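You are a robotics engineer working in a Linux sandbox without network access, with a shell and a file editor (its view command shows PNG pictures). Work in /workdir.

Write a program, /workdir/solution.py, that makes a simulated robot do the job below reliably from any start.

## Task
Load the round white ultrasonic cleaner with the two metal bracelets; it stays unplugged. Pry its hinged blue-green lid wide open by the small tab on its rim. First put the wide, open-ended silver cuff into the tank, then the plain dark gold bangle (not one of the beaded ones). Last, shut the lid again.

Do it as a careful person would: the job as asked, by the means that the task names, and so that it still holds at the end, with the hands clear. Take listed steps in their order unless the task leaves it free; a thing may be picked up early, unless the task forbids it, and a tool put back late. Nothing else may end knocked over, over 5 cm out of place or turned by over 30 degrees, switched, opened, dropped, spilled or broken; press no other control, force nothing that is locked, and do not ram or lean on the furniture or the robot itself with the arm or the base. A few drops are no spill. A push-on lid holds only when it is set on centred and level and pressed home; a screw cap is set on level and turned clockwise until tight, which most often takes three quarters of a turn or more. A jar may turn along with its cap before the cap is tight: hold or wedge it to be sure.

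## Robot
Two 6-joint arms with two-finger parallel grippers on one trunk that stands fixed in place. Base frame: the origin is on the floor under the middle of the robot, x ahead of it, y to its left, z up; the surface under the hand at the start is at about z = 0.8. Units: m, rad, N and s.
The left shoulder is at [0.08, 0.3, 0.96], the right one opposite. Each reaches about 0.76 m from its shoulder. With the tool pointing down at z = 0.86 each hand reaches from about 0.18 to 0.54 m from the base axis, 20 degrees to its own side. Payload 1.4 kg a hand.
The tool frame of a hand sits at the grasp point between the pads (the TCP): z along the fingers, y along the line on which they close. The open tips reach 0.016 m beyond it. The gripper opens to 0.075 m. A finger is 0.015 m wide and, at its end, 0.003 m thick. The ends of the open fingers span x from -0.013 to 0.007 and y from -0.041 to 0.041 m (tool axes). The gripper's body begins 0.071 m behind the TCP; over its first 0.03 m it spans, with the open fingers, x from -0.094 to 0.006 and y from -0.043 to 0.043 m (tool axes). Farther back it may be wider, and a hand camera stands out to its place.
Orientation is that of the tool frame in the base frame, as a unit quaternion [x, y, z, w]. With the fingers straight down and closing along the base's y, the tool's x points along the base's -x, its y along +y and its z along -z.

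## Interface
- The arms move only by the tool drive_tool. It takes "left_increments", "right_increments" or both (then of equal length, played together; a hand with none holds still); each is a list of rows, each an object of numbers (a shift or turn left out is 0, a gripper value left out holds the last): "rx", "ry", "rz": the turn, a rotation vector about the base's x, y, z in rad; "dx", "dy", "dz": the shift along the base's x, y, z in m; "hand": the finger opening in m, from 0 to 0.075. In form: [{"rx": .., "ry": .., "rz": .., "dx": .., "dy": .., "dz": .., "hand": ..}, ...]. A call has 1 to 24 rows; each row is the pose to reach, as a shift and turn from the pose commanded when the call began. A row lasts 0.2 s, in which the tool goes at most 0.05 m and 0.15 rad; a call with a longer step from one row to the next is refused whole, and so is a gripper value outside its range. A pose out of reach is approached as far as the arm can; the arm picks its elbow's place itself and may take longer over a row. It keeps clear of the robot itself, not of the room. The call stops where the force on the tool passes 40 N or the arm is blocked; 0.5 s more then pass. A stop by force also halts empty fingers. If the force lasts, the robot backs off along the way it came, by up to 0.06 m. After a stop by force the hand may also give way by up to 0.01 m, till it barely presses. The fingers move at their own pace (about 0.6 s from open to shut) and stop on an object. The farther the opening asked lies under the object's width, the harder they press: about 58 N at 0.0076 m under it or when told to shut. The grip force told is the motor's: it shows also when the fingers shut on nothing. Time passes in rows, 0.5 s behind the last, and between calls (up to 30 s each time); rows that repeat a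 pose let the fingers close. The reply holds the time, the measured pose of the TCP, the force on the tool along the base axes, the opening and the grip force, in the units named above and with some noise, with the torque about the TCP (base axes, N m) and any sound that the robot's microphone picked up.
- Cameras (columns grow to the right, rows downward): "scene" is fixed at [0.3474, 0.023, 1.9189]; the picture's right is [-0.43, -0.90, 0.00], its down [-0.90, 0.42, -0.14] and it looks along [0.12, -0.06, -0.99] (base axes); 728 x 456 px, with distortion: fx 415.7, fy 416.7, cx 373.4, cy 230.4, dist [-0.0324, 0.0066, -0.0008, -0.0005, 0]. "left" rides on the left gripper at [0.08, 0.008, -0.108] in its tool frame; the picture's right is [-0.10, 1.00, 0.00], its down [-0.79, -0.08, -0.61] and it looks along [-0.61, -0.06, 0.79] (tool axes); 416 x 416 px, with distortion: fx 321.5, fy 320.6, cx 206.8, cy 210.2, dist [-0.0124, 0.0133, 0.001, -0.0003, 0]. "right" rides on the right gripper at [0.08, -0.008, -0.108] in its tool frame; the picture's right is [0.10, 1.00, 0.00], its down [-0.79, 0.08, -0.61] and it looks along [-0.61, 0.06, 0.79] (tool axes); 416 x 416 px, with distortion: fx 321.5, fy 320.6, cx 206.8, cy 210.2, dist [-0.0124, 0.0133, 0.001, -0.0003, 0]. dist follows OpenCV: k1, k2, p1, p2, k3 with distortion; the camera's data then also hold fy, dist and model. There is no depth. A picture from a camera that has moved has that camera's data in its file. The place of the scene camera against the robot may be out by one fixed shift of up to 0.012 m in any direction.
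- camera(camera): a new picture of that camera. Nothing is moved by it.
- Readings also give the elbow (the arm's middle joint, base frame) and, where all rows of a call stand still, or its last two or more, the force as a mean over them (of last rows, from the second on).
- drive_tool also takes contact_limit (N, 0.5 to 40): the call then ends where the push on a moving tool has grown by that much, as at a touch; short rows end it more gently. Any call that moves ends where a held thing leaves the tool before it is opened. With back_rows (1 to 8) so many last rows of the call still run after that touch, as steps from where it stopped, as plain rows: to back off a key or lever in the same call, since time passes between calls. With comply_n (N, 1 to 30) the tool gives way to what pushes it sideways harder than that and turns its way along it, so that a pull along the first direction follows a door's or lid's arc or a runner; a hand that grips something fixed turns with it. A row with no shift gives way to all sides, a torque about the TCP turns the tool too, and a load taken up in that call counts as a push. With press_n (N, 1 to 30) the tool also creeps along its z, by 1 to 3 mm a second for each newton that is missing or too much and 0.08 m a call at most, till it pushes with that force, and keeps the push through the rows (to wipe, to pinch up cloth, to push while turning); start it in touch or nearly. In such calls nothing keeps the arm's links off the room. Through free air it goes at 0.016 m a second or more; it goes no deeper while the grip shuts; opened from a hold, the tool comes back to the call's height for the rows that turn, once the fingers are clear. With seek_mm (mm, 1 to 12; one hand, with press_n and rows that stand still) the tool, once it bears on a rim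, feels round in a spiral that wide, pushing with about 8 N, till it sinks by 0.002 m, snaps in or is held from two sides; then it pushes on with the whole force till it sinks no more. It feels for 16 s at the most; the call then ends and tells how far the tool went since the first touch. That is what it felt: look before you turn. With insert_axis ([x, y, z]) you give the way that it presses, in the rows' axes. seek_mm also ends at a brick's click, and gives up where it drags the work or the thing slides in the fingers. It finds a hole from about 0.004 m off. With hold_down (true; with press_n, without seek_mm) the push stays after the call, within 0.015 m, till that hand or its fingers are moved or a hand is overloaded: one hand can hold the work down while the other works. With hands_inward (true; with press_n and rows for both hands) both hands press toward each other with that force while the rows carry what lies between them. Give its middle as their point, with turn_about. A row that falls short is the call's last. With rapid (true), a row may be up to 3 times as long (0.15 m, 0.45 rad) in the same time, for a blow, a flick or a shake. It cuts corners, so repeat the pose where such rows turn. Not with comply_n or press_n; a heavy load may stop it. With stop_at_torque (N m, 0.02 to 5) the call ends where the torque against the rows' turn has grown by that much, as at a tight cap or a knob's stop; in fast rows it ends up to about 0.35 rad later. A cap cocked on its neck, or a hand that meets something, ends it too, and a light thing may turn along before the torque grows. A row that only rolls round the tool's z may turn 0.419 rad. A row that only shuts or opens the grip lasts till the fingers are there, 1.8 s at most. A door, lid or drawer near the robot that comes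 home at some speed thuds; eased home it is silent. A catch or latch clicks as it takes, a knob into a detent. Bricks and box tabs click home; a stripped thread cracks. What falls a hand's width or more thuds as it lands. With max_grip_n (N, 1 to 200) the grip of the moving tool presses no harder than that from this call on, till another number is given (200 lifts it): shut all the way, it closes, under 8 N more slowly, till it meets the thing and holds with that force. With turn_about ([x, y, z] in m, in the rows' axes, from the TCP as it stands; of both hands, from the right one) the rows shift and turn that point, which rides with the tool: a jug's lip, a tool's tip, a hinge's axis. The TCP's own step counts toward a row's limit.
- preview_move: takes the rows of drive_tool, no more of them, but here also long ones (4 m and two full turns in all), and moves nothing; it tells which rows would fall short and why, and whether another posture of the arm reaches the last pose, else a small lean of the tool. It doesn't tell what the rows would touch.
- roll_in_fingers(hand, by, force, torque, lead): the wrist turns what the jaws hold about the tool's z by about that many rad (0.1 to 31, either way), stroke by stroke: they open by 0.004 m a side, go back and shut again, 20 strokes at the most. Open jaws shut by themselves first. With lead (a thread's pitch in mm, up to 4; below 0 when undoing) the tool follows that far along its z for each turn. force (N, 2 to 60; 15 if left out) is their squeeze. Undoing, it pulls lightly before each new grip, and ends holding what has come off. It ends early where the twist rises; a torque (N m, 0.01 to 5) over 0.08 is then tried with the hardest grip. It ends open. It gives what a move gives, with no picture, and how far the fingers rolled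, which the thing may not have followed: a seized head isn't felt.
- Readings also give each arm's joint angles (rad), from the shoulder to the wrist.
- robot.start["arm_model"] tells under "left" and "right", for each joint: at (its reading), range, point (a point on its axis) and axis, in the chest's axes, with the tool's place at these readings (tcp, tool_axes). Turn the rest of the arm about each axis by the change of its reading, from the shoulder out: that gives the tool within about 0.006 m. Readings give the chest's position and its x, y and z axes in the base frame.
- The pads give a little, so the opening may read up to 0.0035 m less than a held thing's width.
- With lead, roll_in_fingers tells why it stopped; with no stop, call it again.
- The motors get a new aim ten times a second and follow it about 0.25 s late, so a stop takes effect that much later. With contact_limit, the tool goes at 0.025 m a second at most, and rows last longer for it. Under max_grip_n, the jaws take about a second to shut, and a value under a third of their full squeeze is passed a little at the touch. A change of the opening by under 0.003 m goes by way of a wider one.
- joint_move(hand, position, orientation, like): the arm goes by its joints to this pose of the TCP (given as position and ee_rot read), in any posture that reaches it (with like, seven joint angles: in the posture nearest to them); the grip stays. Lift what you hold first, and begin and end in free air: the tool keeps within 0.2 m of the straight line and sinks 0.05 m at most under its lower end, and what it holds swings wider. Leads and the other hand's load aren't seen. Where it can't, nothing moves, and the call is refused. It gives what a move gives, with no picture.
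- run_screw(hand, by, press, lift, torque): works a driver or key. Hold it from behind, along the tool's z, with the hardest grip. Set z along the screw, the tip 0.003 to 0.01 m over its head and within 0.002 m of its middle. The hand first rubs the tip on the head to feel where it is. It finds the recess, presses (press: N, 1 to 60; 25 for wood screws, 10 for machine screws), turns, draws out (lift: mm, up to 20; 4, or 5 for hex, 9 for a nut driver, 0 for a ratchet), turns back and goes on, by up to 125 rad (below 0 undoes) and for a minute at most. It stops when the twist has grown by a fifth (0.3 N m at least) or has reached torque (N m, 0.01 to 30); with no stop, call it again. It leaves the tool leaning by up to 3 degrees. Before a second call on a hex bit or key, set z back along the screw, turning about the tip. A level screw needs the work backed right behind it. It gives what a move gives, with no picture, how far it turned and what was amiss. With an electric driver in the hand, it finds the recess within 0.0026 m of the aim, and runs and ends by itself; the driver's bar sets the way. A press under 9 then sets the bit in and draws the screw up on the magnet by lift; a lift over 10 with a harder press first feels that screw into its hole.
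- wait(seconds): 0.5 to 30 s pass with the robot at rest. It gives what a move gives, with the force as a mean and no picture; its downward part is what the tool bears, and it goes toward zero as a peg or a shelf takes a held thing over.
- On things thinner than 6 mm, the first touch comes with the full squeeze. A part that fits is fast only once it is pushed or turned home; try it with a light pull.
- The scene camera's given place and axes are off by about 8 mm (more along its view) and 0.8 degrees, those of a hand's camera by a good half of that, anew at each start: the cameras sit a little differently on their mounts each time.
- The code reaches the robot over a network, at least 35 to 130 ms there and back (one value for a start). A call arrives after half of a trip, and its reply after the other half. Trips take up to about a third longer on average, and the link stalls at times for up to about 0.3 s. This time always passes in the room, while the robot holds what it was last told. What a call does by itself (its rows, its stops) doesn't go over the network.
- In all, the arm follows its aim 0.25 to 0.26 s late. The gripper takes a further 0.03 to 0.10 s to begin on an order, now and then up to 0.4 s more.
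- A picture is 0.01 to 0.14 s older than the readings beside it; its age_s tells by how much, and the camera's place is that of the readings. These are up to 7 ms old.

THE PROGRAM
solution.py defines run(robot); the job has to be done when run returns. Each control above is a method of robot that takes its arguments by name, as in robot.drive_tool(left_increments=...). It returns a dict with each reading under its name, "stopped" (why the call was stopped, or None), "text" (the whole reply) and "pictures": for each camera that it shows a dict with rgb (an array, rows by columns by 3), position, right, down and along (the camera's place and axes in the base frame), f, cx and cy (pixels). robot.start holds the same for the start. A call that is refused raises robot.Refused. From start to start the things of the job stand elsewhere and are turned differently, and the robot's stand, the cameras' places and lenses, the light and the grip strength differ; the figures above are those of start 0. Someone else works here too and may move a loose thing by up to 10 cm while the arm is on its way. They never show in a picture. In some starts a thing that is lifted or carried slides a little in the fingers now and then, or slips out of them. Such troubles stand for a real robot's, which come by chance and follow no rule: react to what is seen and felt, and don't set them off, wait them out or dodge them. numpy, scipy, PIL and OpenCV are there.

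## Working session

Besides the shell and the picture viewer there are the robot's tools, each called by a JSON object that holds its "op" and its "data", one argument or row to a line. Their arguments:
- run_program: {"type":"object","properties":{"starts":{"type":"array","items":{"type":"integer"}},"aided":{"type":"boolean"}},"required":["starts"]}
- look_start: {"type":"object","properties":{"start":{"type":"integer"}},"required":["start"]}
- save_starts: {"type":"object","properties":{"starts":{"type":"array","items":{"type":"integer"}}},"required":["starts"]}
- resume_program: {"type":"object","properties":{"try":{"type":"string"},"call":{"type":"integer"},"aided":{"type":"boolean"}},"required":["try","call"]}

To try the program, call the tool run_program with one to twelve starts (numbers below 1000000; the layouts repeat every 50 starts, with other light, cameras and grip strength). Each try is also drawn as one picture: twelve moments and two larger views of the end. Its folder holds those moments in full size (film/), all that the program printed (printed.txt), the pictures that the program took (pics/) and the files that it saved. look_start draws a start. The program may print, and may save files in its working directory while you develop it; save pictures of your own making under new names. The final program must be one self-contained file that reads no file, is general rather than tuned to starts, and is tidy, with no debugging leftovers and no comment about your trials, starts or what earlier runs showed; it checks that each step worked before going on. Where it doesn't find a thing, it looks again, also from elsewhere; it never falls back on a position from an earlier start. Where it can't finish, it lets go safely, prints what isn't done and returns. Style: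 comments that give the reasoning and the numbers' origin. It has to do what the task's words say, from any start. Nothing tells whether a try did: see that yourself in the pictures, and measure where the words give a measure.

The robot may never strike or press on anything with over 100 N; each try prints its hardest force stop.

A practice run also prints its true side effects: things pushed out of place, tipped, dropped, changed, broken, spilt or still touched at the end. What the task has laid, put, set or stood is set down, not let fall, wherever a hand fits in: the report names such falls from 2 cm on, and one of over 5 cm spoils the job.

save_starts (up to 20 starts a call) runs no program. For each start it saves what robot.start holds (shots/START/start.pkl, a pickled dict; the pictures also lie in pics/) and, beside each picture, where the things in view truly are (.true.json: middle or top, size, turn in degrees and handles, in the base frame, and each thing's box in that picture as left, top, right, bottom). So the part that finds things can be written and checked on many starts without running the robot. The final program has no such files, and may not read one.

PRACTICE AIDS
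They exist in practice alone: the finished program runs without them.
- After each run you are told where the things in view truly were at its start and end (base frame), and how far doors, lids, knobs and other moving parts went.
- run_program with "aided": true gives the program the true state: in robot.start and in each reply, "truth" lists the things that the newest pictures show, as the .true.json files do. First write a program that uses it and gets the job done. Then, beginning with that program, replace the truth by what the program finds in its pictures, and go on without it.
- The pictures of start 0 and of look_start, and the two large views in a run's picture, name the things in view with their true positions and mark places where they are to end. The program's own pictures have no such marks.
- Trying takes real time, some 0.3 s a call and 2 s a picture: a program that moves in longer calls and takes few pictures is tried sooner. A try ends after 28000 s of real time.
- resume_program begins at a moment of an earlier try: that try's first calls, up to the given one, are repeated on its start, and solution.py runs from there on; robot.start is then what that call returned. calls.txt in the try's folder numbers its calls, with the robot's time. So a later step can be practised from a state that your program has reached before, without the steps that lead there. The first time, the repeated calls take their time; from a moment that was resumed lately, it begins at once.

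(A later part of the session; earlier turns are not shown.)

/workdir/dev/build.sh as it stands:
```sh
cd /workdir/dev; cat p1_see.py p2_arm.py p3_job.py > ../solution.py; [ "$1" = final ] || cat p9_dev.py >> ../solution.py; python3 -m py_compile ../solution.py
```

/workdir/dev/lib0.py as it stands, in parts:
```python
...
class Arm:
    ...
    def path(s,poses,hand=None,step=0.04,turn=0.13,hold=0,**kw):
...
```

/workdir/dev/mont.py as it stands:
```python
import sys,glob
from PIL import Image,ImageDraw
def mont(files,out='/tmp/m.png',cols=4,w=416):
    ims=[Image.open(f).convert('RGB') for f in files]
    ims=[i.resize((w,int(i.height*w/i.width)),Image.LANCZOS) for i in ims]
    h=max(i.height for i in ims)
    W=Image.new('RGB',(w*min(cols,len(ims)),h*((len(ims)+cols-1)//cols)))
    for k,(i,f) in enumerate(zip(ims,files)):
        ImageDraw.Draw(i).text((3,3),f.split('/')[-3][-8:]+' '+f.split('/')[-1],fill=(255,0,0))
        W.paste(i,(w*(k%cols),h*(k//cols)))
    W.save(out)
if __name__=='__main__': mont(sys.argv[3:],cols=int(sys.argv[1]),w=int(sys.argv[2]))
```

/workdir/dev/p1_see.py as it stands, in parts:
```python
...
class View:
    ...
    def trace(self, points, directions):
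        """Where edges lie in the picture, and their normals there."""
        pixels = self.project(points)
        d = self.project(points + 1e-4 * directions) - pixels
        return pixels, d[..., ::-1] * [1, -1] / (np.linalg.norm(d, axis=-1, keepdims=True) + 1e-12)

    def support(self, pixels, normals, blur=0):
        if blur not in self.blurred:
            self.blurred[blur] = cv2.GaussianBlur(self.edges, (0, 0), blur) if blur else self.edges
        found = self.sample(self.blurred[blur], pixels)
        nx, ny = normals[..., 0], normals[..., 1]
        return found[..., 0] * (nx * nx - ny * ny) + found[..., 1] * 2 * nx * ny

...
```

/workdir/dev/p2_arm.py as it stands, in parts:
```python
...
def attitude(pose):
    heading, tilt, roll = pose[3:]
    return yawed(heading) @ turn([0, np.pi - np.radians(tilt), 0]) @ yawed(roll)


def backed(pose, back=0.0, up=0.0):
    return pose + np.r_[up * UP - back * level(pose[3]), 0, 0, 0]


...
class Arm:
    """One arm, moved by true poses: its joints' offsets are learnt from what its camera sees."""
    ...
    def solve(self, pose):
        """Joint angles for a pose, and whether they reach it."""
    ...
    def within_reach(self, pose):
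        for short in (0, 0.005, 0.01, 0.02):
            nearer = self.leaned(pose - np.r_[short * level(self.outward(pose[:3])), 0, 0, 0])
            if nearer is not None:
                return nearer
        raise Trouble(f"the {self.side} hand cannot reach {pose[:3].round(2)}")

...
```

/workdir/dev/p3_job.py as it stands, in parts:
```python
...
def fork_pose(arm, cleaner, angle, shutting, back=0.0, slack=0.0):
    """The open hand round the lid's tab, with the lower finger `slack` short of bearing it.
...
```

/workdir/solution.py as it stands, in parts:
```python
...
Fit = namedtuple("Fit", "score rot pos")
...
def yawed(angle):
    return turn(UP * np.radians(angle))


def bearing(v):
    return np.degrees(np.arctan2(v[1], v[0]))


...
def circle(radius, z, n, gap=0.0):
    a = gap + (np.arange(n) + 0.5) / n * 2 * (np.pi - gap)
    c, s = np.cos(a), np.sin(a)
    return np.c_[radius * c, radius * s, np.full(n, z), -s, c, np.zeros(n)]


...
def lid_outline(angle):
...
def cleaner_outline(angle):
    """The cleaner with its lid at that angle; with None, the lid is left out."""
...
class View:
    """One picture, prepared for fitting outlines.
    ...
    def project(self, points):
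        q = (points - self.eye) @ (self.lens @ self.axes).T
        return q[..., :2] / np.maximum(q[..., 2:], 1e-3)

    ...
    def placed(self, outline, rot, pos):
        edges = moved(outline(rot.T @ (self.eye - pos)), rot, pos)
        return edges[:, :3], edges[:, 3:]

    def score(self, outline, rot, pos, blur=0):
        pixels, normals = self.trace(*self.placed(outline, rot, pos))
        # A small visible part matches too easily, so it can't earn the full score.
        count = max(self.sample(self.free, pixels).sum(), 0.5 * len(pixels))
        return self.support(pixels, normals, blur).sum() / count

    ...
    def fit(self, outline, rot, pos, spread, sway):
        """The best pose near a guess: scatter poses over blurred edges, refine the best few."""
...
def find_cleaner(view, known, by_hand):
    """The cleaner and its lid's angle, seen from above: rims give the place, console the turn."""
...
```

View /tmp/m.png

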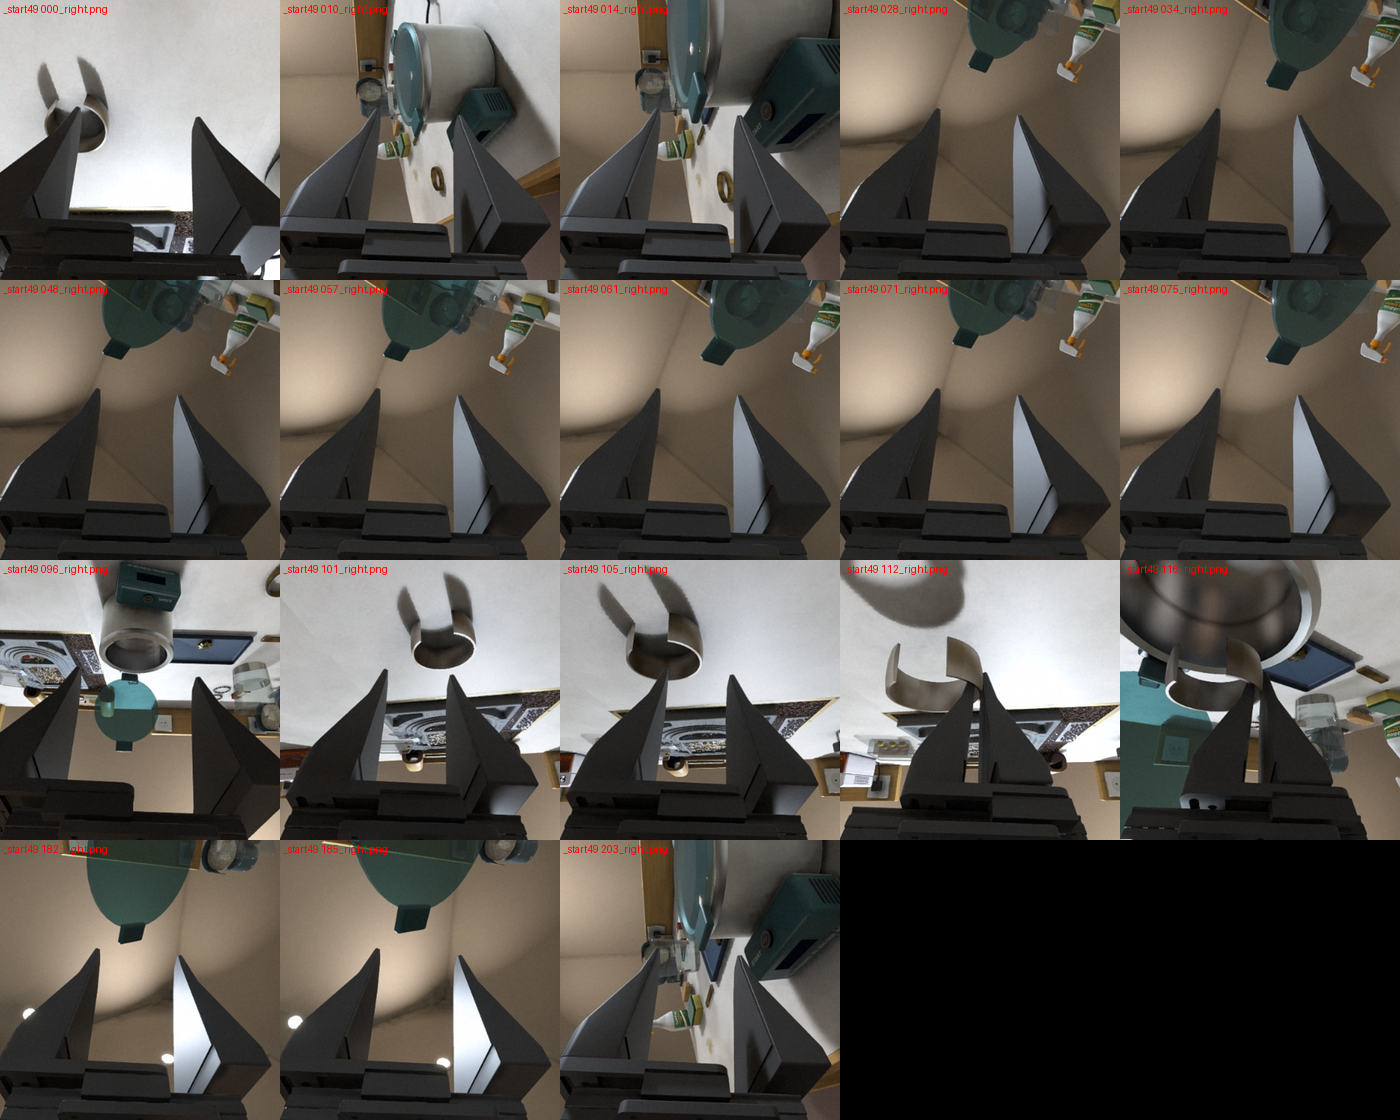

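View /workdir/runs/040_start49/film.png

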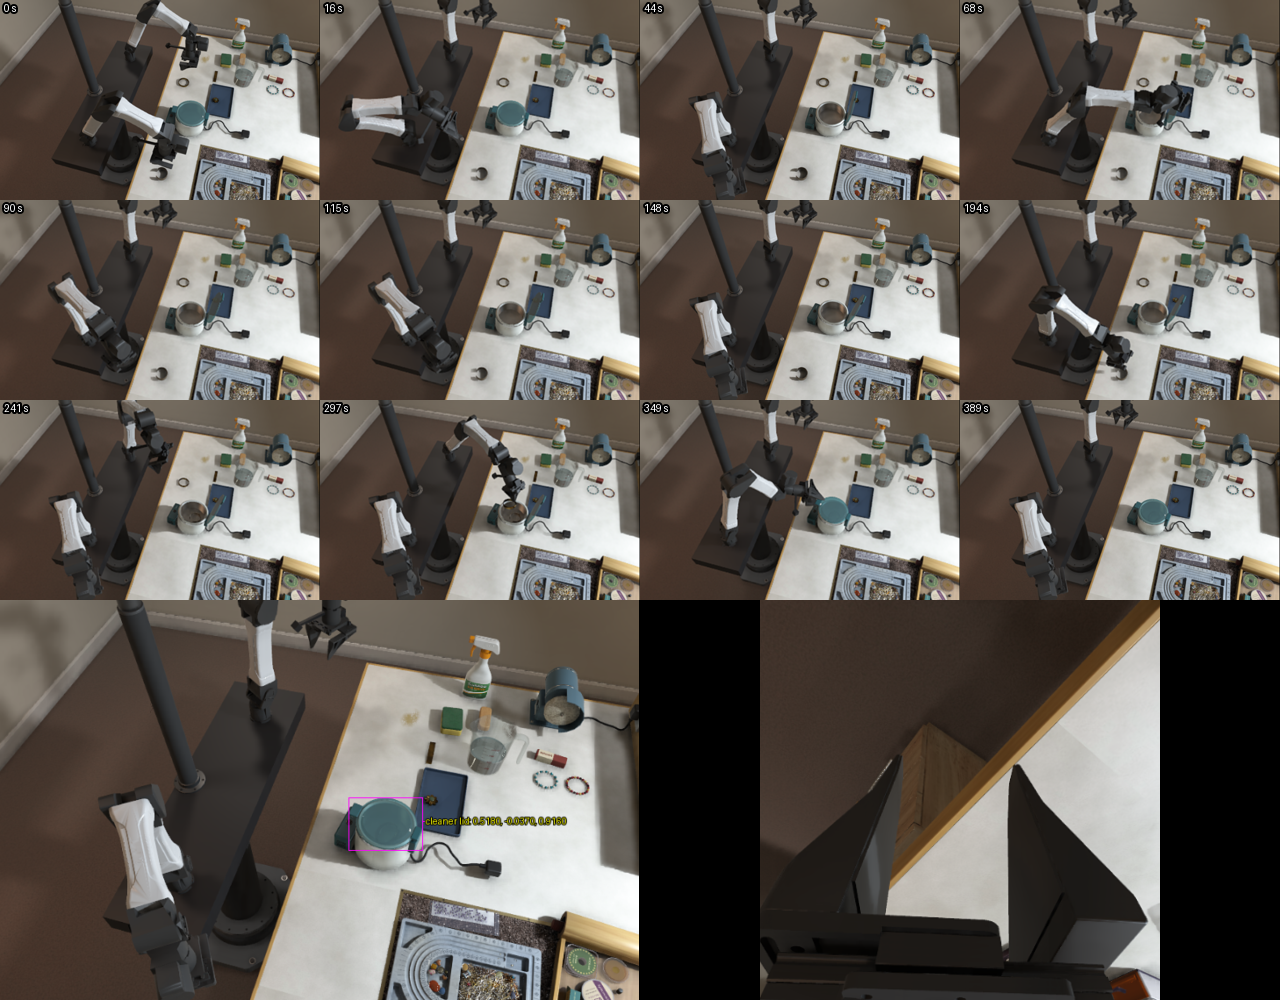

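```bash
cd /workdir/dev; cp ../solution.py /tmp/validated1.py; cat > t27.py <<'EOF'
import sys, glob, json, numpy as np, cv2
sys.path.insert(0, '/workdir')
import solution as S
from PIL import Image
np.set_printoptions(precision=3,suppress=True,linewidth=200)
def load(f):
    p = json.load(open(f[:-3] + 'json')); p['rgb'] = np.array(Image.open(f).convert('RGB')); p.setdefault('f', p.get('fx'))
    return S.View(p, zoom=2)
if __name__=='__main__':
  seen={}
  for f in glob.glob('/workdir/runs/*/pics/000_scene.json')+glob.glob('/workdir/shots/*/pics/*scene.json'):
    n=int(f.split('/')[3].split('start')[-1]); p=json.load(open(f)); seen.setdefault(n%50,[]).append((round(float(np.degrees(np.arccos(-p['along'][2])))),np.round(p['position'],2).tolist()))
  print([(k,v[0]) for k,v in sorted(seen.items()) if v[0][0]>25])
  known=None; T=[]
  for f in sorted(glob.glob(sys.argv[1]+'/pics/*_scene.png'))[1:]:
    v=load(f); fit,a=S.find_cleaner(v,known,False)
    known=S.Fit(1,S.yawed(S.bearing(fit.rot[:,0])),np.r_[fit.pos[:2],.8])
    print(f[-13:],a,round(fit.score,2),fit.pos,round(S.bearing(fit.rot[:,0]),1),np.array([v.score(S.lid_outline(x),fit.rot,fit.pos) for x in range(70,101,3)]).round(2))
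    im=cv2.resize(v.rgb,None,fx=2,fy=2,interpolation=cv2.INTER_CUBIC)
    for u in v.project(v.placed(S.cleaner_outline(a),fit.rot,fit.pos)[0]): cv2.circle(im,tuple(((u*2+.5)*4).astype(int).tolist()),4,(255,0,0),-1,cv2.LINE_AA,2)
    c=(v.project(fit.pos+[0,0,.14])*2).astype(int); T.append(im[c[1]-230:c[1]+230,c[0]-230:c[0]+250])
  Image.fromarray(np.hstack([T[0],T[2],T[4]])).save('/tmp/m.png')
EOF
python3 t27.py /workdir/runs/040_start49
```

```text
[(5, (26, [0.13, 0.05, 1.87])), (14, (26, [0.12, 0.1, 1.82])), (17, (57, [1.09, -0.19, 1.5])), (18, (27, [0.12, 0.03, 1.84])), (20, (27, [0.09, 0.12, 1.83])), (31, (27, [0.07, 0.05, 1.85])), (32, (58, [1.44, -0.02, 1.68])), (49, (35, [0.57, -0.81, 2.0]))]
004_scene.png 0 0.75 [ 0.525 -0.1    0.8  ] 1.0 [-0.02  0.03  0.1   0.26  0.49  0.42  0.18  0.03 -0.04  0.01  0.02]
005_scene.png 0 0.76 [ 0.525 -0.1    0.8  ] 0.9 [-0.01  0.01  0.07  0.26  0.49  0.42  0.24  0.06  0.03  0.01  0.02]
023_scene.png 85 0.7 [ 0.525 -0.1    0.8  ] 0.9 [0.04 0.11 0.16 0.32 0.54 0.62 0.41 0.42 0.38 0.24 0.09]
043_scene.png 82 0.64 [ 0.525 -0.1    0.8  ] 0.9 [0.01 0.09 0.13 0.32 0.53 0.51 0.31 0.13 0.06 0.08 0.35]
052_scene.png 82 0.65 [ 0.525 -0.101  0.8  ] 0.8 [0.03 0.09 0.14 0.33 0.55 0.51 0.31 0.13 0.05 0.09 0.31]
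066_scene.png 85 0.63 [ 0.525 -0.1    0.8  ] 1.1 [0.01 0.08 0.12 0.31 0.51 0.53 0.27 0.12 0.09 0.09 0.32]
083_scene.png 82 0.46 [ 0.526 -0.096  0.8  ] 4.9 [0.09 0.09 0.22 0.39 0.56 0.49 0.18 0.11 0.03 0.13 0.2 ]
125_scene.png 81 0.49 [ 0.53  -0.091  0.8  ] 7.9 [0.09 0.08 0.2  0.29 0.36 0.35 0.16 0.08 0.07 0.18 0.09]
143_scene.png 80 0.51 [ 0.532 -0.089  0.8  ] 9.5 [ 0.06  0.11  0.26  0.36  0.35  0.3   0.13  0.07  0.1   0.1  -0.01]
174_scene.png 80 0.51 [ 0.532 -0.089  0.8  ] 10.0 [ 0.09  0.12  0.25  0.35  0.35  0.29  0.14  0.04  0.07  0.1  -0.  ]
207_scene.png 0 0.73 [ 0.535 -0.087  0.8  ] -10.0 [-0.05 -0.07 -0.02  0.19  0.04  0.14  0.07 -0.02  0.06  0.16  0.07]
```

View /tmp/m.png

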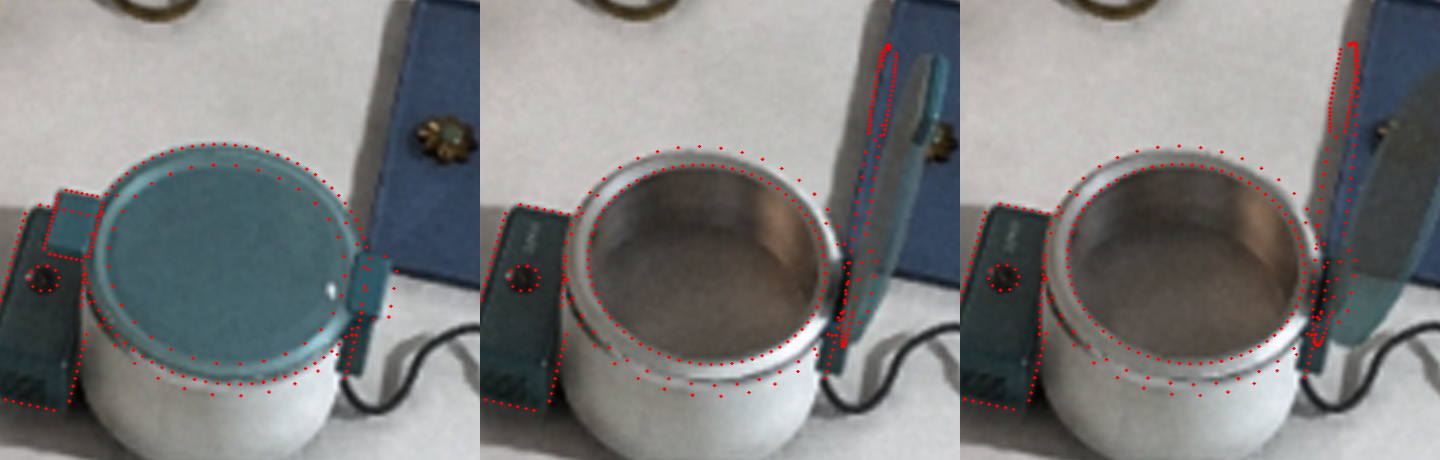

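```bash
cd /workdir/dev; cat data2.py; cat dry.py | head -30; ls ../shots | tr '\n' ' '; sh build.sh
```

```text
import sys,pickle,json,time,glob,os
exec(''.join(open(f'/workdir/dev/{p}.py').read() for p in ('p1_see','p2_arm','p3_job')))
np.set_printoptions(precision=3,suppress=True,linewidth=200)
def shots(*pats,scene=False):
    """yield (run, call, arm, view, truth)"""
    for f in sorted(sum((glob.glob(f'/workdir/runs/{a}/log.pkl') for a in pats),[])):
        L=pickle.load(open(f,'rb'));T={}
        class R:
            start=L[0][2]
        arms={} if scene else {h:Arm(R,h) for h in ('left','right')}
        for i,(n,k,r) in enumerate(L):
            for t in r.get('truth',[]): T[t['name']]=t
            if 'left_position' in r:
                for a in arms.values(): a.read(dict(r,stopped=None))
            if n=='camera' and scene and k['camera']=='scene': yield f[14:-8],i,None,View(r['pictures']['scene'],zoom=2),dict(T)
            if n=='camera' and not scene and k['camera']!='scene':
                R.camera=staticmethod(lambda camera,r=r:r);a=arms[k['camera']];yield f[14:-8],i,a,a.look,dict(T)
def true_cleaner(T):
    c=T['ultrasonic cleaner'];rot=yawed(c['yaw']+90)
    return Fit(1,rot,np.array(T['cleaner lid']['pivot'])-rot@HINGE)
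def overlay(v,o,f,txt=''):
    im=cv2.resize(v.rgb,None,fx=2,fy=2,interpolation=cv2.INTER_CUBIC)
    for u in v.project(v.placed(o,f.rot,f.pos)[0]): cv2.circle(im,tuple((np.clip(u*2+.5,-99,9999)*4).astype(int).tolist()),6,(255,0,0),-1,cv2.LINE_AA,2)
    cv2.putText(im,f'{f.score:.2f} {txt}',(10,800),0,1.3,(255,255,0),3);return im[...,::-1]
import sys,json,pickle,runpy,io,contextlib,os
from lib0 import *
class Fake:
    Refused=RuntimeError
    def __init__(s,n):
        s.start=pickle.load(open(f'/workdir/shots/{n}/start.pkl','rb'))
        s.start['truth']=sum((json.load(open(f'/workdir/shots/{n}/pics/000_{c}.true.json'))['things'] for c in ('scene','left','right')),[])
        s.s=dict(s.start); s.k={h:Kin(s.start,h) for h in ('left','right')}
    def set(s,h,p,R):
        q,e=s.k[h].ik(p,R)
        if e>1e-3: print('UNREACH',h,p.round(3),R[:,2].round(2),round(e,4),q.round(2),file=sys.stderr)
        s.s[h+'_position']=list(p);s.s[h+'_ee_rot']=list(Rot.from_matrix(R).as_quat())
    def drive_tool(s,**kw):
        for h in ('left','right'):
            p=np.array(s.s[h+'_position']);R=Rot.from_quat(s.s[h+'_ee_rot']).as_matrix()
            for r in kw.get(h+'_increments',[]): s.set(h,p+[r['dx'],r['dy'],r['dz']],rotv([r['rx'],r['ry'],r['rz']])@R)
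        return dict(s.s)
    def joint_move(s,hand,position,orientation):
        s.set(hand,np.array(position),Rot.from_quat(orientation).as_matrix());return dict(s.s)
    def camera(s,camera): return dict(s.s)
    def wait(s,seconds): return dict(s.s)
os.chdir('/tmp')
for n in sys.argv[1:]:
  with contextlib.redirect_stdout(io.StringIO()): runpy.run_path('/workdir/solution.py')['run'](Fake(n))
0 1 10 1017 1067 11 1117 117 12 13 14 15 150 151 152 153 154 155 156 157 158 159 16 160 161 162 163 164 165 166 167 168 169 17 170 171 172 173 174 175 176 177 178 179 18 19 2 20 200 201 202 203 204 205 206 207 208 209 21 210 211 212 213 214 215 216 217 218 219 22 220 221 222 223 224 225 226 227 228 23 24 25 26 267 27 28 29 3 317 367 4 417 467 5 517 567 6 61 617 667 67 7 717 767 8 817 867 9 917 967 
```

{"op": "run_program", "data": {
  "starts": [40,99,149,82],
  "aided": true
}}

```text
start 40: the program ran to its end; ended at 170 s after 87 calls; force stops 0; side effects: none; picture: runs/041_start40/film.png
truly, at the start (base frame, m): cleaner lid middle [0.509, -0.05, 0.916], turned to -0.0 degrees (shut 0.0, open 100.0); silver cuff middle [0.49, -0.2, 0.812], turned 92.0 degrees; gold bangle middle [0.509, 0.112, 0.806], turned 13.0 degrees; plain brass bar middle [0.595, 0.33, 0.803], turned -90.0 degrees; cleaner start key middle [0.409, -0.05, 0.854], slid to -0.0 (shut 0.0, open 0.002); ultrasonic cleaner middle [0.493, -0.05, 0.855], turned -90.0 degrees; flower brooch middle [0.622, 0.145, 0.81], turned -90.0 degrees; sponge middle [0.64, 0.47, 0.816]; repair tray middle [0.65, 0.15, 0.807], turned -90.0 degrees; flower glass bead middle [0.694, -0.346, 0.808], turned 18.0 degrees; foil glass bead middle [0.697, -0.332, 0.809], turned -98.0 degrees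; heart bead middle [0.706, -0.319, 0.806], turned -82.0 degrees; flat oval glass bead middle [0.705, -0.375, 0.807], turned -38.0 degrees; bronze coin bead middle [0.714, -0.335, 0.806], turned -115.0 degrees; small heart bead middle [0.717, -0.349, 0.809], turned -20.0 degrees; faceted crystal bead middle [0.721, -0.379, 0.809], turned -100.0 degrees
truly, at the end (base frame, m): cleaner lid middle [0.509, -0.05, 0.916], turned to -0.0 degrees (shut 0.0, open 100.0); silver cuff middle [0.52, -0.038, 0.867], turned 114.0 degrees; cleaner tank top [0.51, -0.05, 0.855], turned -90.0 degrees; gold bangle middle [0.514, -0.054, 0.878], turned -5.0 degrees
truly, parts that move: cleaner lid turns from 0 (shut) to 100 (open) degrees: -0 at the start, -0 to 96.5 on the way, -0 at the end; cleaner start key slides from 0 (shut) to 2 (open) mm: -0 at the start, -0 to -0 on the way, -0 at the end
L0 L96 L96 t0.074 L96 t0.241 L0 Both bracelets are in the tank and the lid is shut.

start 99: the program ran to its end; ended at 210 s after 110 calls; force stops 0; side effects: none; picture: runs/041_start99/film.png
truly, at the start (base frame, m): cleaner lid middle [0.509, -0.05, 0.916], turned to -0.0 degrees (shut 0.0, open 100.0); silver cuff middle [0.441, -0.354, 0.812], turned -168.0 degrees; gold bangle middle [0.417, 0.23, 0.806], turned -179.0 degrees; plain brass bar middle [0.595, 0.33, 0.803], turned -90.0 degrees; ultrasonic cleaner middle [0.493, -0.05, 0.855], turned -90.0 degrees; flower brooch middle [0.622, 0.145, 0.81], turned -90.0 degrees; sponge middle [0.64, 0.47, 0.816]; flower glass bead middle [0.694, -0.346, 0.808], turned 18.0 degrees; repair tray middle [0.65, 0.15, 0.807], turned -90.0 degrees; foil glass bead middle [0.697, -0.332, 0.809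], turned -98.0 degrees; heart bead middle [0.706, -0.319, 0.806], turned -82.0 degrees; flat oval glass bead middle [0.705, -0.375, 0.807], turned -38.0 degrees; bronze coin bead middle [0.714, -0.335, 0.806], turned -115.0 degrees; small heart bead middle [0.717, -0.349, 0.809], turned -20.0 degrees; spiral bead middle [0.726, -0.337, 0.806], turned -90.0 degrees; water jug middle [0.77, 0.33, 0.872], turned 0.0 degrees
truly, at the end (base frame, m): cleaner lid middle [0.509, -0.05, 0.916], turned to -0.0 degrees (shut 0.0, open 100.0); silver cuff middle [0.526, -0.05, 0.867], turned -132.0 degrees; cleaner tank top [0.51, -0.05, 0.855], turned -90.0 degrees; gold bangle middle [0.516, -0.059, 0.878], turned 150.0 degrees
truly, parts that move: cleaner lid turns from 0 (shut) to 100 (open) degrees: -0 at the start, -0 to 95.6 on the way, -0 at the end; cleaner start key slides from 0 (shut) to 2 (open) mm: -0 at the start, -0 to -0 on the way, -0 at the end
L0 L95 L95 t0.137 Looking again: the gold bangle is not where it was seen.
L96 L96 t0.318 !! 103 ['heard: thud']
L0 Both bracelets are in the tank and the lid is shut.

start 149: the program ran to its end; ended at 198 s after 106 calls; force stops 1, the hardest at 40 N; side effects: none; picture: runs/041_start149/film.png
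truly, at the start (base frame, m): cleaner lid middle [0.509, -0.05, 0.916], turned to -0.0 degrees (shut 0.0, open 100.0); silver cuff middle [0.441, -0.354, 0.812], turned -168.0 degrees; gold bangle middle [0.417, 0.23, 0.806], turned -179.0 degrees; plain brass bar middle [0.595, 0.33, 0.803], turned -90.0 degrees; cleaner start key middle [0.409, -0.05, 0.854], slid to -0.0 (shut 0.0, open 0.002); ultrasonic cleaner middle [0.493, -0.05, 0.855], turned -90.0 degrees; flower brooch middle [0.622, 0.145, 0.81], turned -90.0 degrees; head pin middle [0.689, -0.35, 0.814], turned 100.0 degrees; sponge middle [0.64, 0.47, 0.816]; flower glass bead middle [0.694, -0.346, 0.808], turned 18.0 degrees; foil glass bead middle [0.697, -0.332, 0.809], turned -98.0 degrees; repair tray middle [0.65, 0.15, 0.807], turned -90.0 degrees; heart bead middle [0.706, -0.319, 0.806], turned -82.0 degrees; flat oval glass bead middle [0.705, -0.375, 0.807], turned -38.0 degrees; bronze coin bead middle [0.714, -0.335, 0.806], turned -115.0 degrees; small heart bead middle [0.717, -0.349, 0.809], turned -20.0 degrees
truly, at the end (base frame, m): cleaner lid middle [0.509, -0.05, 0.916], turned to -0.0 degrees (shut 0.0, open 100.0); silver cuff middle [0.529, -0.054, 0.867], turned -138.0 degrees; cleaner tank top [0.51, -0.05, 0.855], turned -90.0 degrees; gold bangle middle [0.515, -0.061, 0.879], turned 164.0 degrees
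truly, parts that move: cleaner lid turns from 0 (shut) to 100 (open) degrees: -0 at the start, -0 to 94.9 on the way, -0 at the end; cleaner start key slides from 0 (shut) to 2 (open) mm: -0 at the start, -0 to -0 on the way, -0 at the end
L0 L96 L96 t0.114 !! 51 ['stopped in row 3 (left hand): the force on the tool passed its limit at 40 N (the readings are from after the stop); the commanded pose is now the m
Looking again: stopped in row 3 (left hand): the force on the tool passed its limit at 40 N (the readings are from after the stop); the commanded pose is now the measured one.
L96 L96 t0.360 !! 99 ['heard: thud']
L0 Both bracelets are in the tank and the lid is shut.

start 82: the program ran to its end; ended at 170 s after 85 calls; force stops 0; side effects: none; picture: runs/041_start82/film.png
truly, at the start (base frame, m): cleaner lid middle [0.559, -0.05, 0.916], turned to -0.0 degrees (shut 0.0, open 100.0); silver cuff middle [0.439, -0.316, 0.812], turned -85.0 degrees; gold bangle middle [0.488, 0.091, 0.806], turned 153.0 degrees; cleaner start key middle [0.459, -0.05, 0.854], slid to -0.0 (shut 0.0, open 0.002); plain brass bar middle [0.645, 0.33, 0.803], turned -90.0 degrees; ultrasonic cleaner middle [0.543, -0.05, 0.855], turned -90.0 degrees; flower brooch middle [0.672, 0.145, 0.81], turned -90.0 degrees; sponge middle [0.69, 0.47, 0.816]; repair tray middle [0.7, 0.15, 0.807], turned -90.0 degrees; flower glass bead middle [0.744, -0.346, 0.808], turned 18.0 degrees; foil glass bead middle [0.747, -0.332, 0.809], turned -98.0 degrees; heart bead middle [0.756, -0.319, 0.806], turned -82.0 degrees; flat oval glass bead middle [0.755, -0.375, 0.807], turned -38.0 degrees; bronze coin bead middle [0.764, -0.335, 0.806], turned -115.0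 degrees; faceted crystal bead middle [0.771, -0.379, 0.809], turned -100.0 degrees; water jug middle [0.82, 0.33, 0.872], turned 0.0 degrees
truly, at the end (base frame, m): cleaner lid middle [0.559, -0.05, 0.916], turned to -0.0 degrees (shut 0.0, open 100.0); silver cuff middle [0.579, -0.062, 0.867], turned -64.0 degrees; gold bangle middle [0.566, -0.06, 0.878], turned 131.0 degrees
truly, parts that move: cleaner lid turns from 0 (shut) to 100 (open) degrees: -0 at the start, -0 to 96.2 on the way, -0 at the end; cleaner start key slides from 0 (shut) to 2 (open) mm: -0 at the start, -0 to -0 on the way, -0 at the end
L0 L96 L96 t0.126 L96 t0.257 L0 Both bracelets are in the tank and the lid is shut.
```

```bash
cd /workdir/runs; grep -B22 -A14 'stopped in row' 041_start149/trace.txt | grep -v -E 'FIT|rest' | cut -c1-150; python3 - <<'EOF'
import pickle
L=pickle.load(open('/workdir/runs/041_start149/log.pkl','rb'))
for i in range(47,54):
    n,k,r=L[i]; print(i,n,r.get('left_position'),r.get('left_force'),r.get('left_grip_width'),len(k.get('left_increments',[])))
EOF
cd 040_start40; ls pics/*.png | tr '\n' ' '; cd ../../dev; python3 t27.py /workdir/runs/040_start40 | tail -n +2; python3 mont.py 4 340 $(ls /workdir/runs/040_start40/pics/*_right.png | tail -n 3) $(ls /workdir/runs/040_start40/pics/*_left.png | tail -n 5)
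```

```text
r aim [ 0.517 -0.032  0.854] [29. 30.  0.] err [ 2. -0.  5.] w 0.0136  | lid 94.6  s[0.528, -0.055, 0.867]-139.0/0 
r aim [ 0.493 -0.034  0.955] [29. 30.  0.] err [ 0. -0. -3.] w 0.0136  | lid 94.6   
r aim [ 0.2  -0.5   0.97] [-55.   0.   0.] err [ 3. -2. -2.] w 0.0136  | lid 94.6   
   cam 43 scene  | lid 94.6   
   survey 96 0.6685351183341561 [ 0.51100141 -0.05403883  0.8       ]
   tank 0.11372004
l aim [0.397 0.269 0.869] [-10.  30.   0.] err [ 2.  2. -2.] w 0.04  | lid 94.6   
   cam 46 left  | lid 94.6   
   learn l [ 0.   0.  -0.  -3.7  0.1 -3.1] [0.4176 0.2275 0.7988] 63.6 1.07
l aim [0.413 0.26  0.843] [-11.  30.   0.] err [ 2.  1. -0.] w 0.04  | lid 94.6   
   cam 49 left  | lid 94.6   
   learn l [ 0.   0.  -0.  -3.7  0.3 -3.7] [0.4182 0.2285 0.7991] -131.9 1.05
l aim [0.428 0.258 0.831] [-11.  30.   0.] err [ 1.  0. -1.] w 0.04  | lid 94.6   
   !! 51 ['stopped in row 3 (left hand): the force on the tool passed its limit at 40 N (the readings are from after the stop); the commanded pose is 
l aim [0.2  0.5  0.97] [55.  0.  0.] err [-1. -2. -3.] w 0.04  | lid 94.6   
   cam 53 scene  | lid 94.6   
   survey 96 0.6705988385552252 [ 0.51094188 -0.0539153   0.8       ]
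l aim [0.397 0.269 0.881] [-10.  30.   0.] err [-3.  2. -2.] w 0.04  | lid 94.6   
   cam 56 left  | lid 94.6   
   learn l [ 0.   0.  -0.  -3.8  0.4 -4.1] [0.417  0.227  0.7983] 129.7 1.07
l aim [0.412 0.259 0.842] [-12.  30.   0.] err [-2.  3. -1.] w 0.04  | lid 94.6   
l aim [0.414 0.257 0.844] [-12.  30.   0.] err [-2.  2. -1.] w 0.04  | lid 94.6   
   cam 61 left  | lid 94.6   
47 drive_tool [0.407, 0.2639, 0.8486] [-3.1, 0.9, -0.2] 0.04 4
48 wait [0.407, 0.2638, 0.8487] [-2.5, 0.5, 0.5] 0.04 0
49 camera None None None 0
50 drive_tool [0.4218, 0.2611, 0.8368] [-0.7, 2.9, 0.1] 0.04 2
51 drive_tool [0.4205, 0.2615, 0.8105] [0.4, 0.3, 0.4] 0.04 3
52 drive_tool [0.2089, 0.4872, 0.9832] [-2.2, -2.7, -2.3] 0.04 18
53 camera None None None 0
pics/000_left.png pics/000_right.png pics/000_scene.png pics/004_scene.png pics/009_right.png pics/015_right.png pics/026_scene.png pics/030_right.png pics/033_right.png pics/042_right.png pics/045_right.png pics/055_scene.png pics/059_left.png pics/063_left.png pics/071_left.png pics/075_left.png pics/085_scene.png pics/089_right.png pics/092_right.png pics/107_right.png pics/111_scene.png 004_scene.png 0 0.81 [ 0.53  -0.043  0.801] 0.7 [ 0.03  0.18  0.16  0.03  0.04  0.05 -0.04  0.06  0.02  0.04  0.03]
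026_scene.png 96 0.7 [ 0.53  -0.042  0.801] 0.5 [ 0.09  0.22  0.17  0.11  0.12  0.05 -0.03  0.09  0.24  0.3   0.19]
055_scene.png 96 0.72 [ 0.53  -0.042  0.801] 0.4 [ 0.1   0.22  0.17  0.09  0.1   0.04 -0.04  0.11  0.27  0.32  0.17]
085_scene.png 96 0.75 [ 0.53  -0.042  0.801] 0.7 [ 0.07  0.23  0.15  0.09  0.14  0.06 -0.04  0.13  0.26  0.31  0.19]
111_scene.png 0 0.82 [ 0.53  -0.041  0.801] 2.3 [-0.02  0.03  0.11  0.04  0.11  0.05 -0.04  0.02 -0.01  0.02 -0.04]
```

View /tmp/m.png

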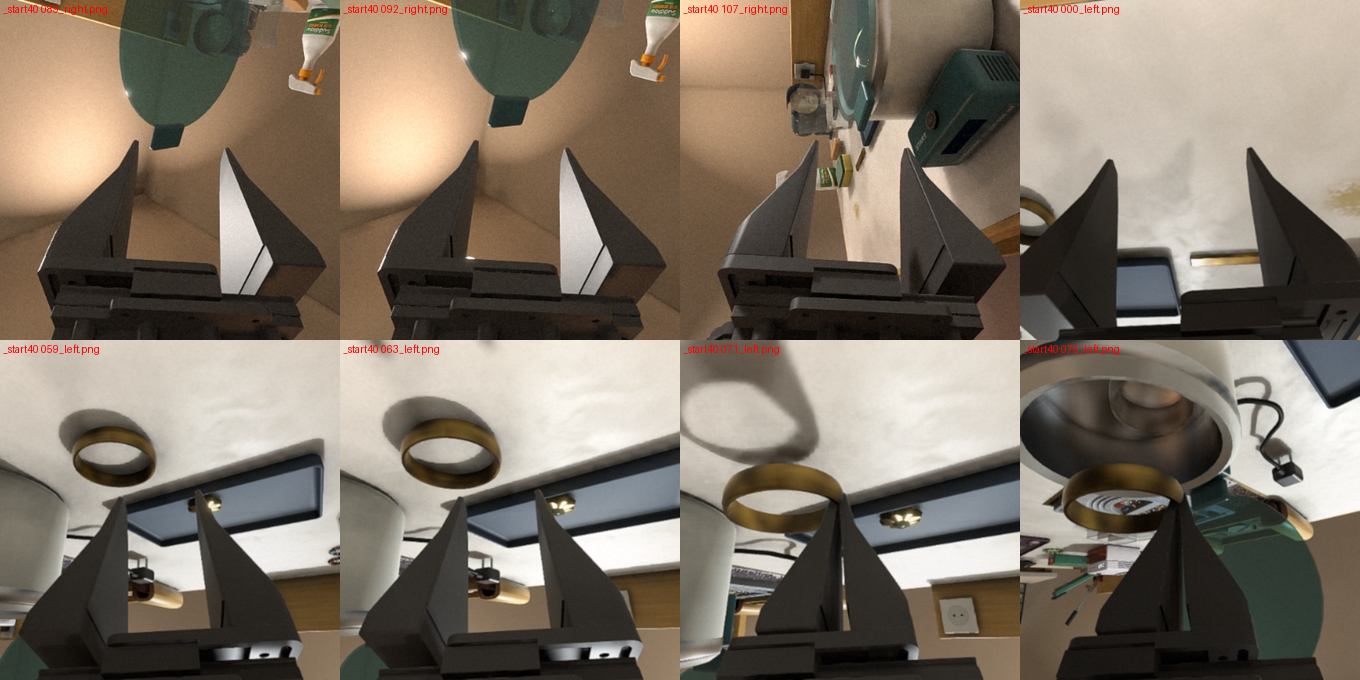

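```bash
cd /workdir/dev; sh build.sh final; cat > t28.py <<'EOF'
from t27 import *
A=np.arange(45,101); R=[]
for d in sorted(glob.glob('/workdir/runs/0[234]*')):
    fs=sorted(glob.glob(d+'/pics/*_scene.png'))[1:]
    if len(fs)<3 or d.split('/')[-1][:3] in ('024','025','026'): continue
    v0=load(fs[0]); fit,a=S.find_cleaner(v0,None,False)
    for f in fs[1:4]:
        v=load(f); k,a=S.find_cleaner(v,S.Fit(1,S.yawed(S.bearing(fit.rot[:,0])),np.r_[fit.pos[:2],.8]),False)
        if a: break
    if not a: continue
    s=np.array([v.score(S.lid_outline(x),fit.rot,fit.pos) for x in A]); b=np.array([v0.score(S.lid_outline(x),fit.rot,fit.pos) for x in A])
    def new(x):
        t=v.trace(*v.placed(S.lid_outline(x),fit.rot,fit.pos)); return (v.support(*t)-np.maximum(v0.support(*t),0)).mean()
    c=np.array([new(x) for x in A])
    out=[]
    for q in (s,s-b,s-.7*b,c):
        t=A[q.argmax()]; out+=[t,q.max()-q[abs(A-t)>6].max()]
    R.append((d.split('/')[-1],np.array(out+[k.score])))
M=np.array([r[1] for r in R]); print(len(R),np.percentile(M,[0,5,25,50],axis=0).round(2))
for n,r in R:
    if r[1:8:2].min()<.15 or np.ptp(r[0:8:2])>2: print(n,r.round(2))
EOF
python3 t28.py
cat > t29.py <<'EOF'
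from t27 import *
import pickle
class Rb: start=pickle.load(open('/workdir/shots/0/start.pkl','rb'))
arm=S.Arm(Rb,'right'); print(arm.limits.T)
for y in (0.02,-0.02,-0.05,-0.08,-0.11,-0.15):
    o=[]
    for x in (0.43,0.46,0.49,0.51,0.53,0.56,0.6,0.66):
        c=S.Fit(1,np.eye(3),np.array([x,y,.8])); s=''
        for back in (.12,.05):
          for up in (0,.02,.04):
            v=S.backed(S.fork_pose(arm,c,0,False,back),0,up); v[:3]+=(back>.1)*.035*S.attitude(v)[:,0]
            try: w=arm.within_reach(v); s+='.' if w[4]<78 else 't'
            except S.Trouble: q=arm.solve(v)[0]; s+=str(np.argmin(abs(q[:,None]-arm.limits).min(1)))
        o.append(s)
    print(y,*o)
EOF
python3 t29.py
```

```text
103 [[85.    0.04 92.    0.25 90.    0.22 92.    0.17  0.64]
 [93.    0.26 93.    0.36 93.    0.32 93.    0.35  0.69]
 [94.    0.44 94.    0.47 94.    0.48 94.    0.46  0.82]
 [95.    0.57 95.    0.57 95.    0.57 95.    0.58  0.89]]
036_start212 [90.    0.47 93.    0.49 93.    0.47 93.    0.43  0.89]
040_start49 [85.    0.04 93.    0.37 93.    0.26 93.    0.29  0.7 ]
041_start149 [97.    0.12 97.    0.25 97.    0.22 97.    0.17  0.68]
[[-2.563 -1.516  0.44  -1.516  0.055 -2.039]
 [ 2.999  2.039  3.034  1.516  3.087  2.039]]
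0.02 ...... ...... ...... ...... ...... ...... ...... ......
-0.02 ...... ...... ...... ...... ...... ...... ...... ......
-0.05 ...... ...... ...... ...... ...... ...... ...... ......
-0.08 ...... 2..... 2..... ...... ...... ...... ...... ......
-0.11 ...... 2..... 2..... 2..... 2..... ...... ...... ......
-0.15 11.22. 11.22. 22.2.. 22.... 2..... ...... ...... ......
```

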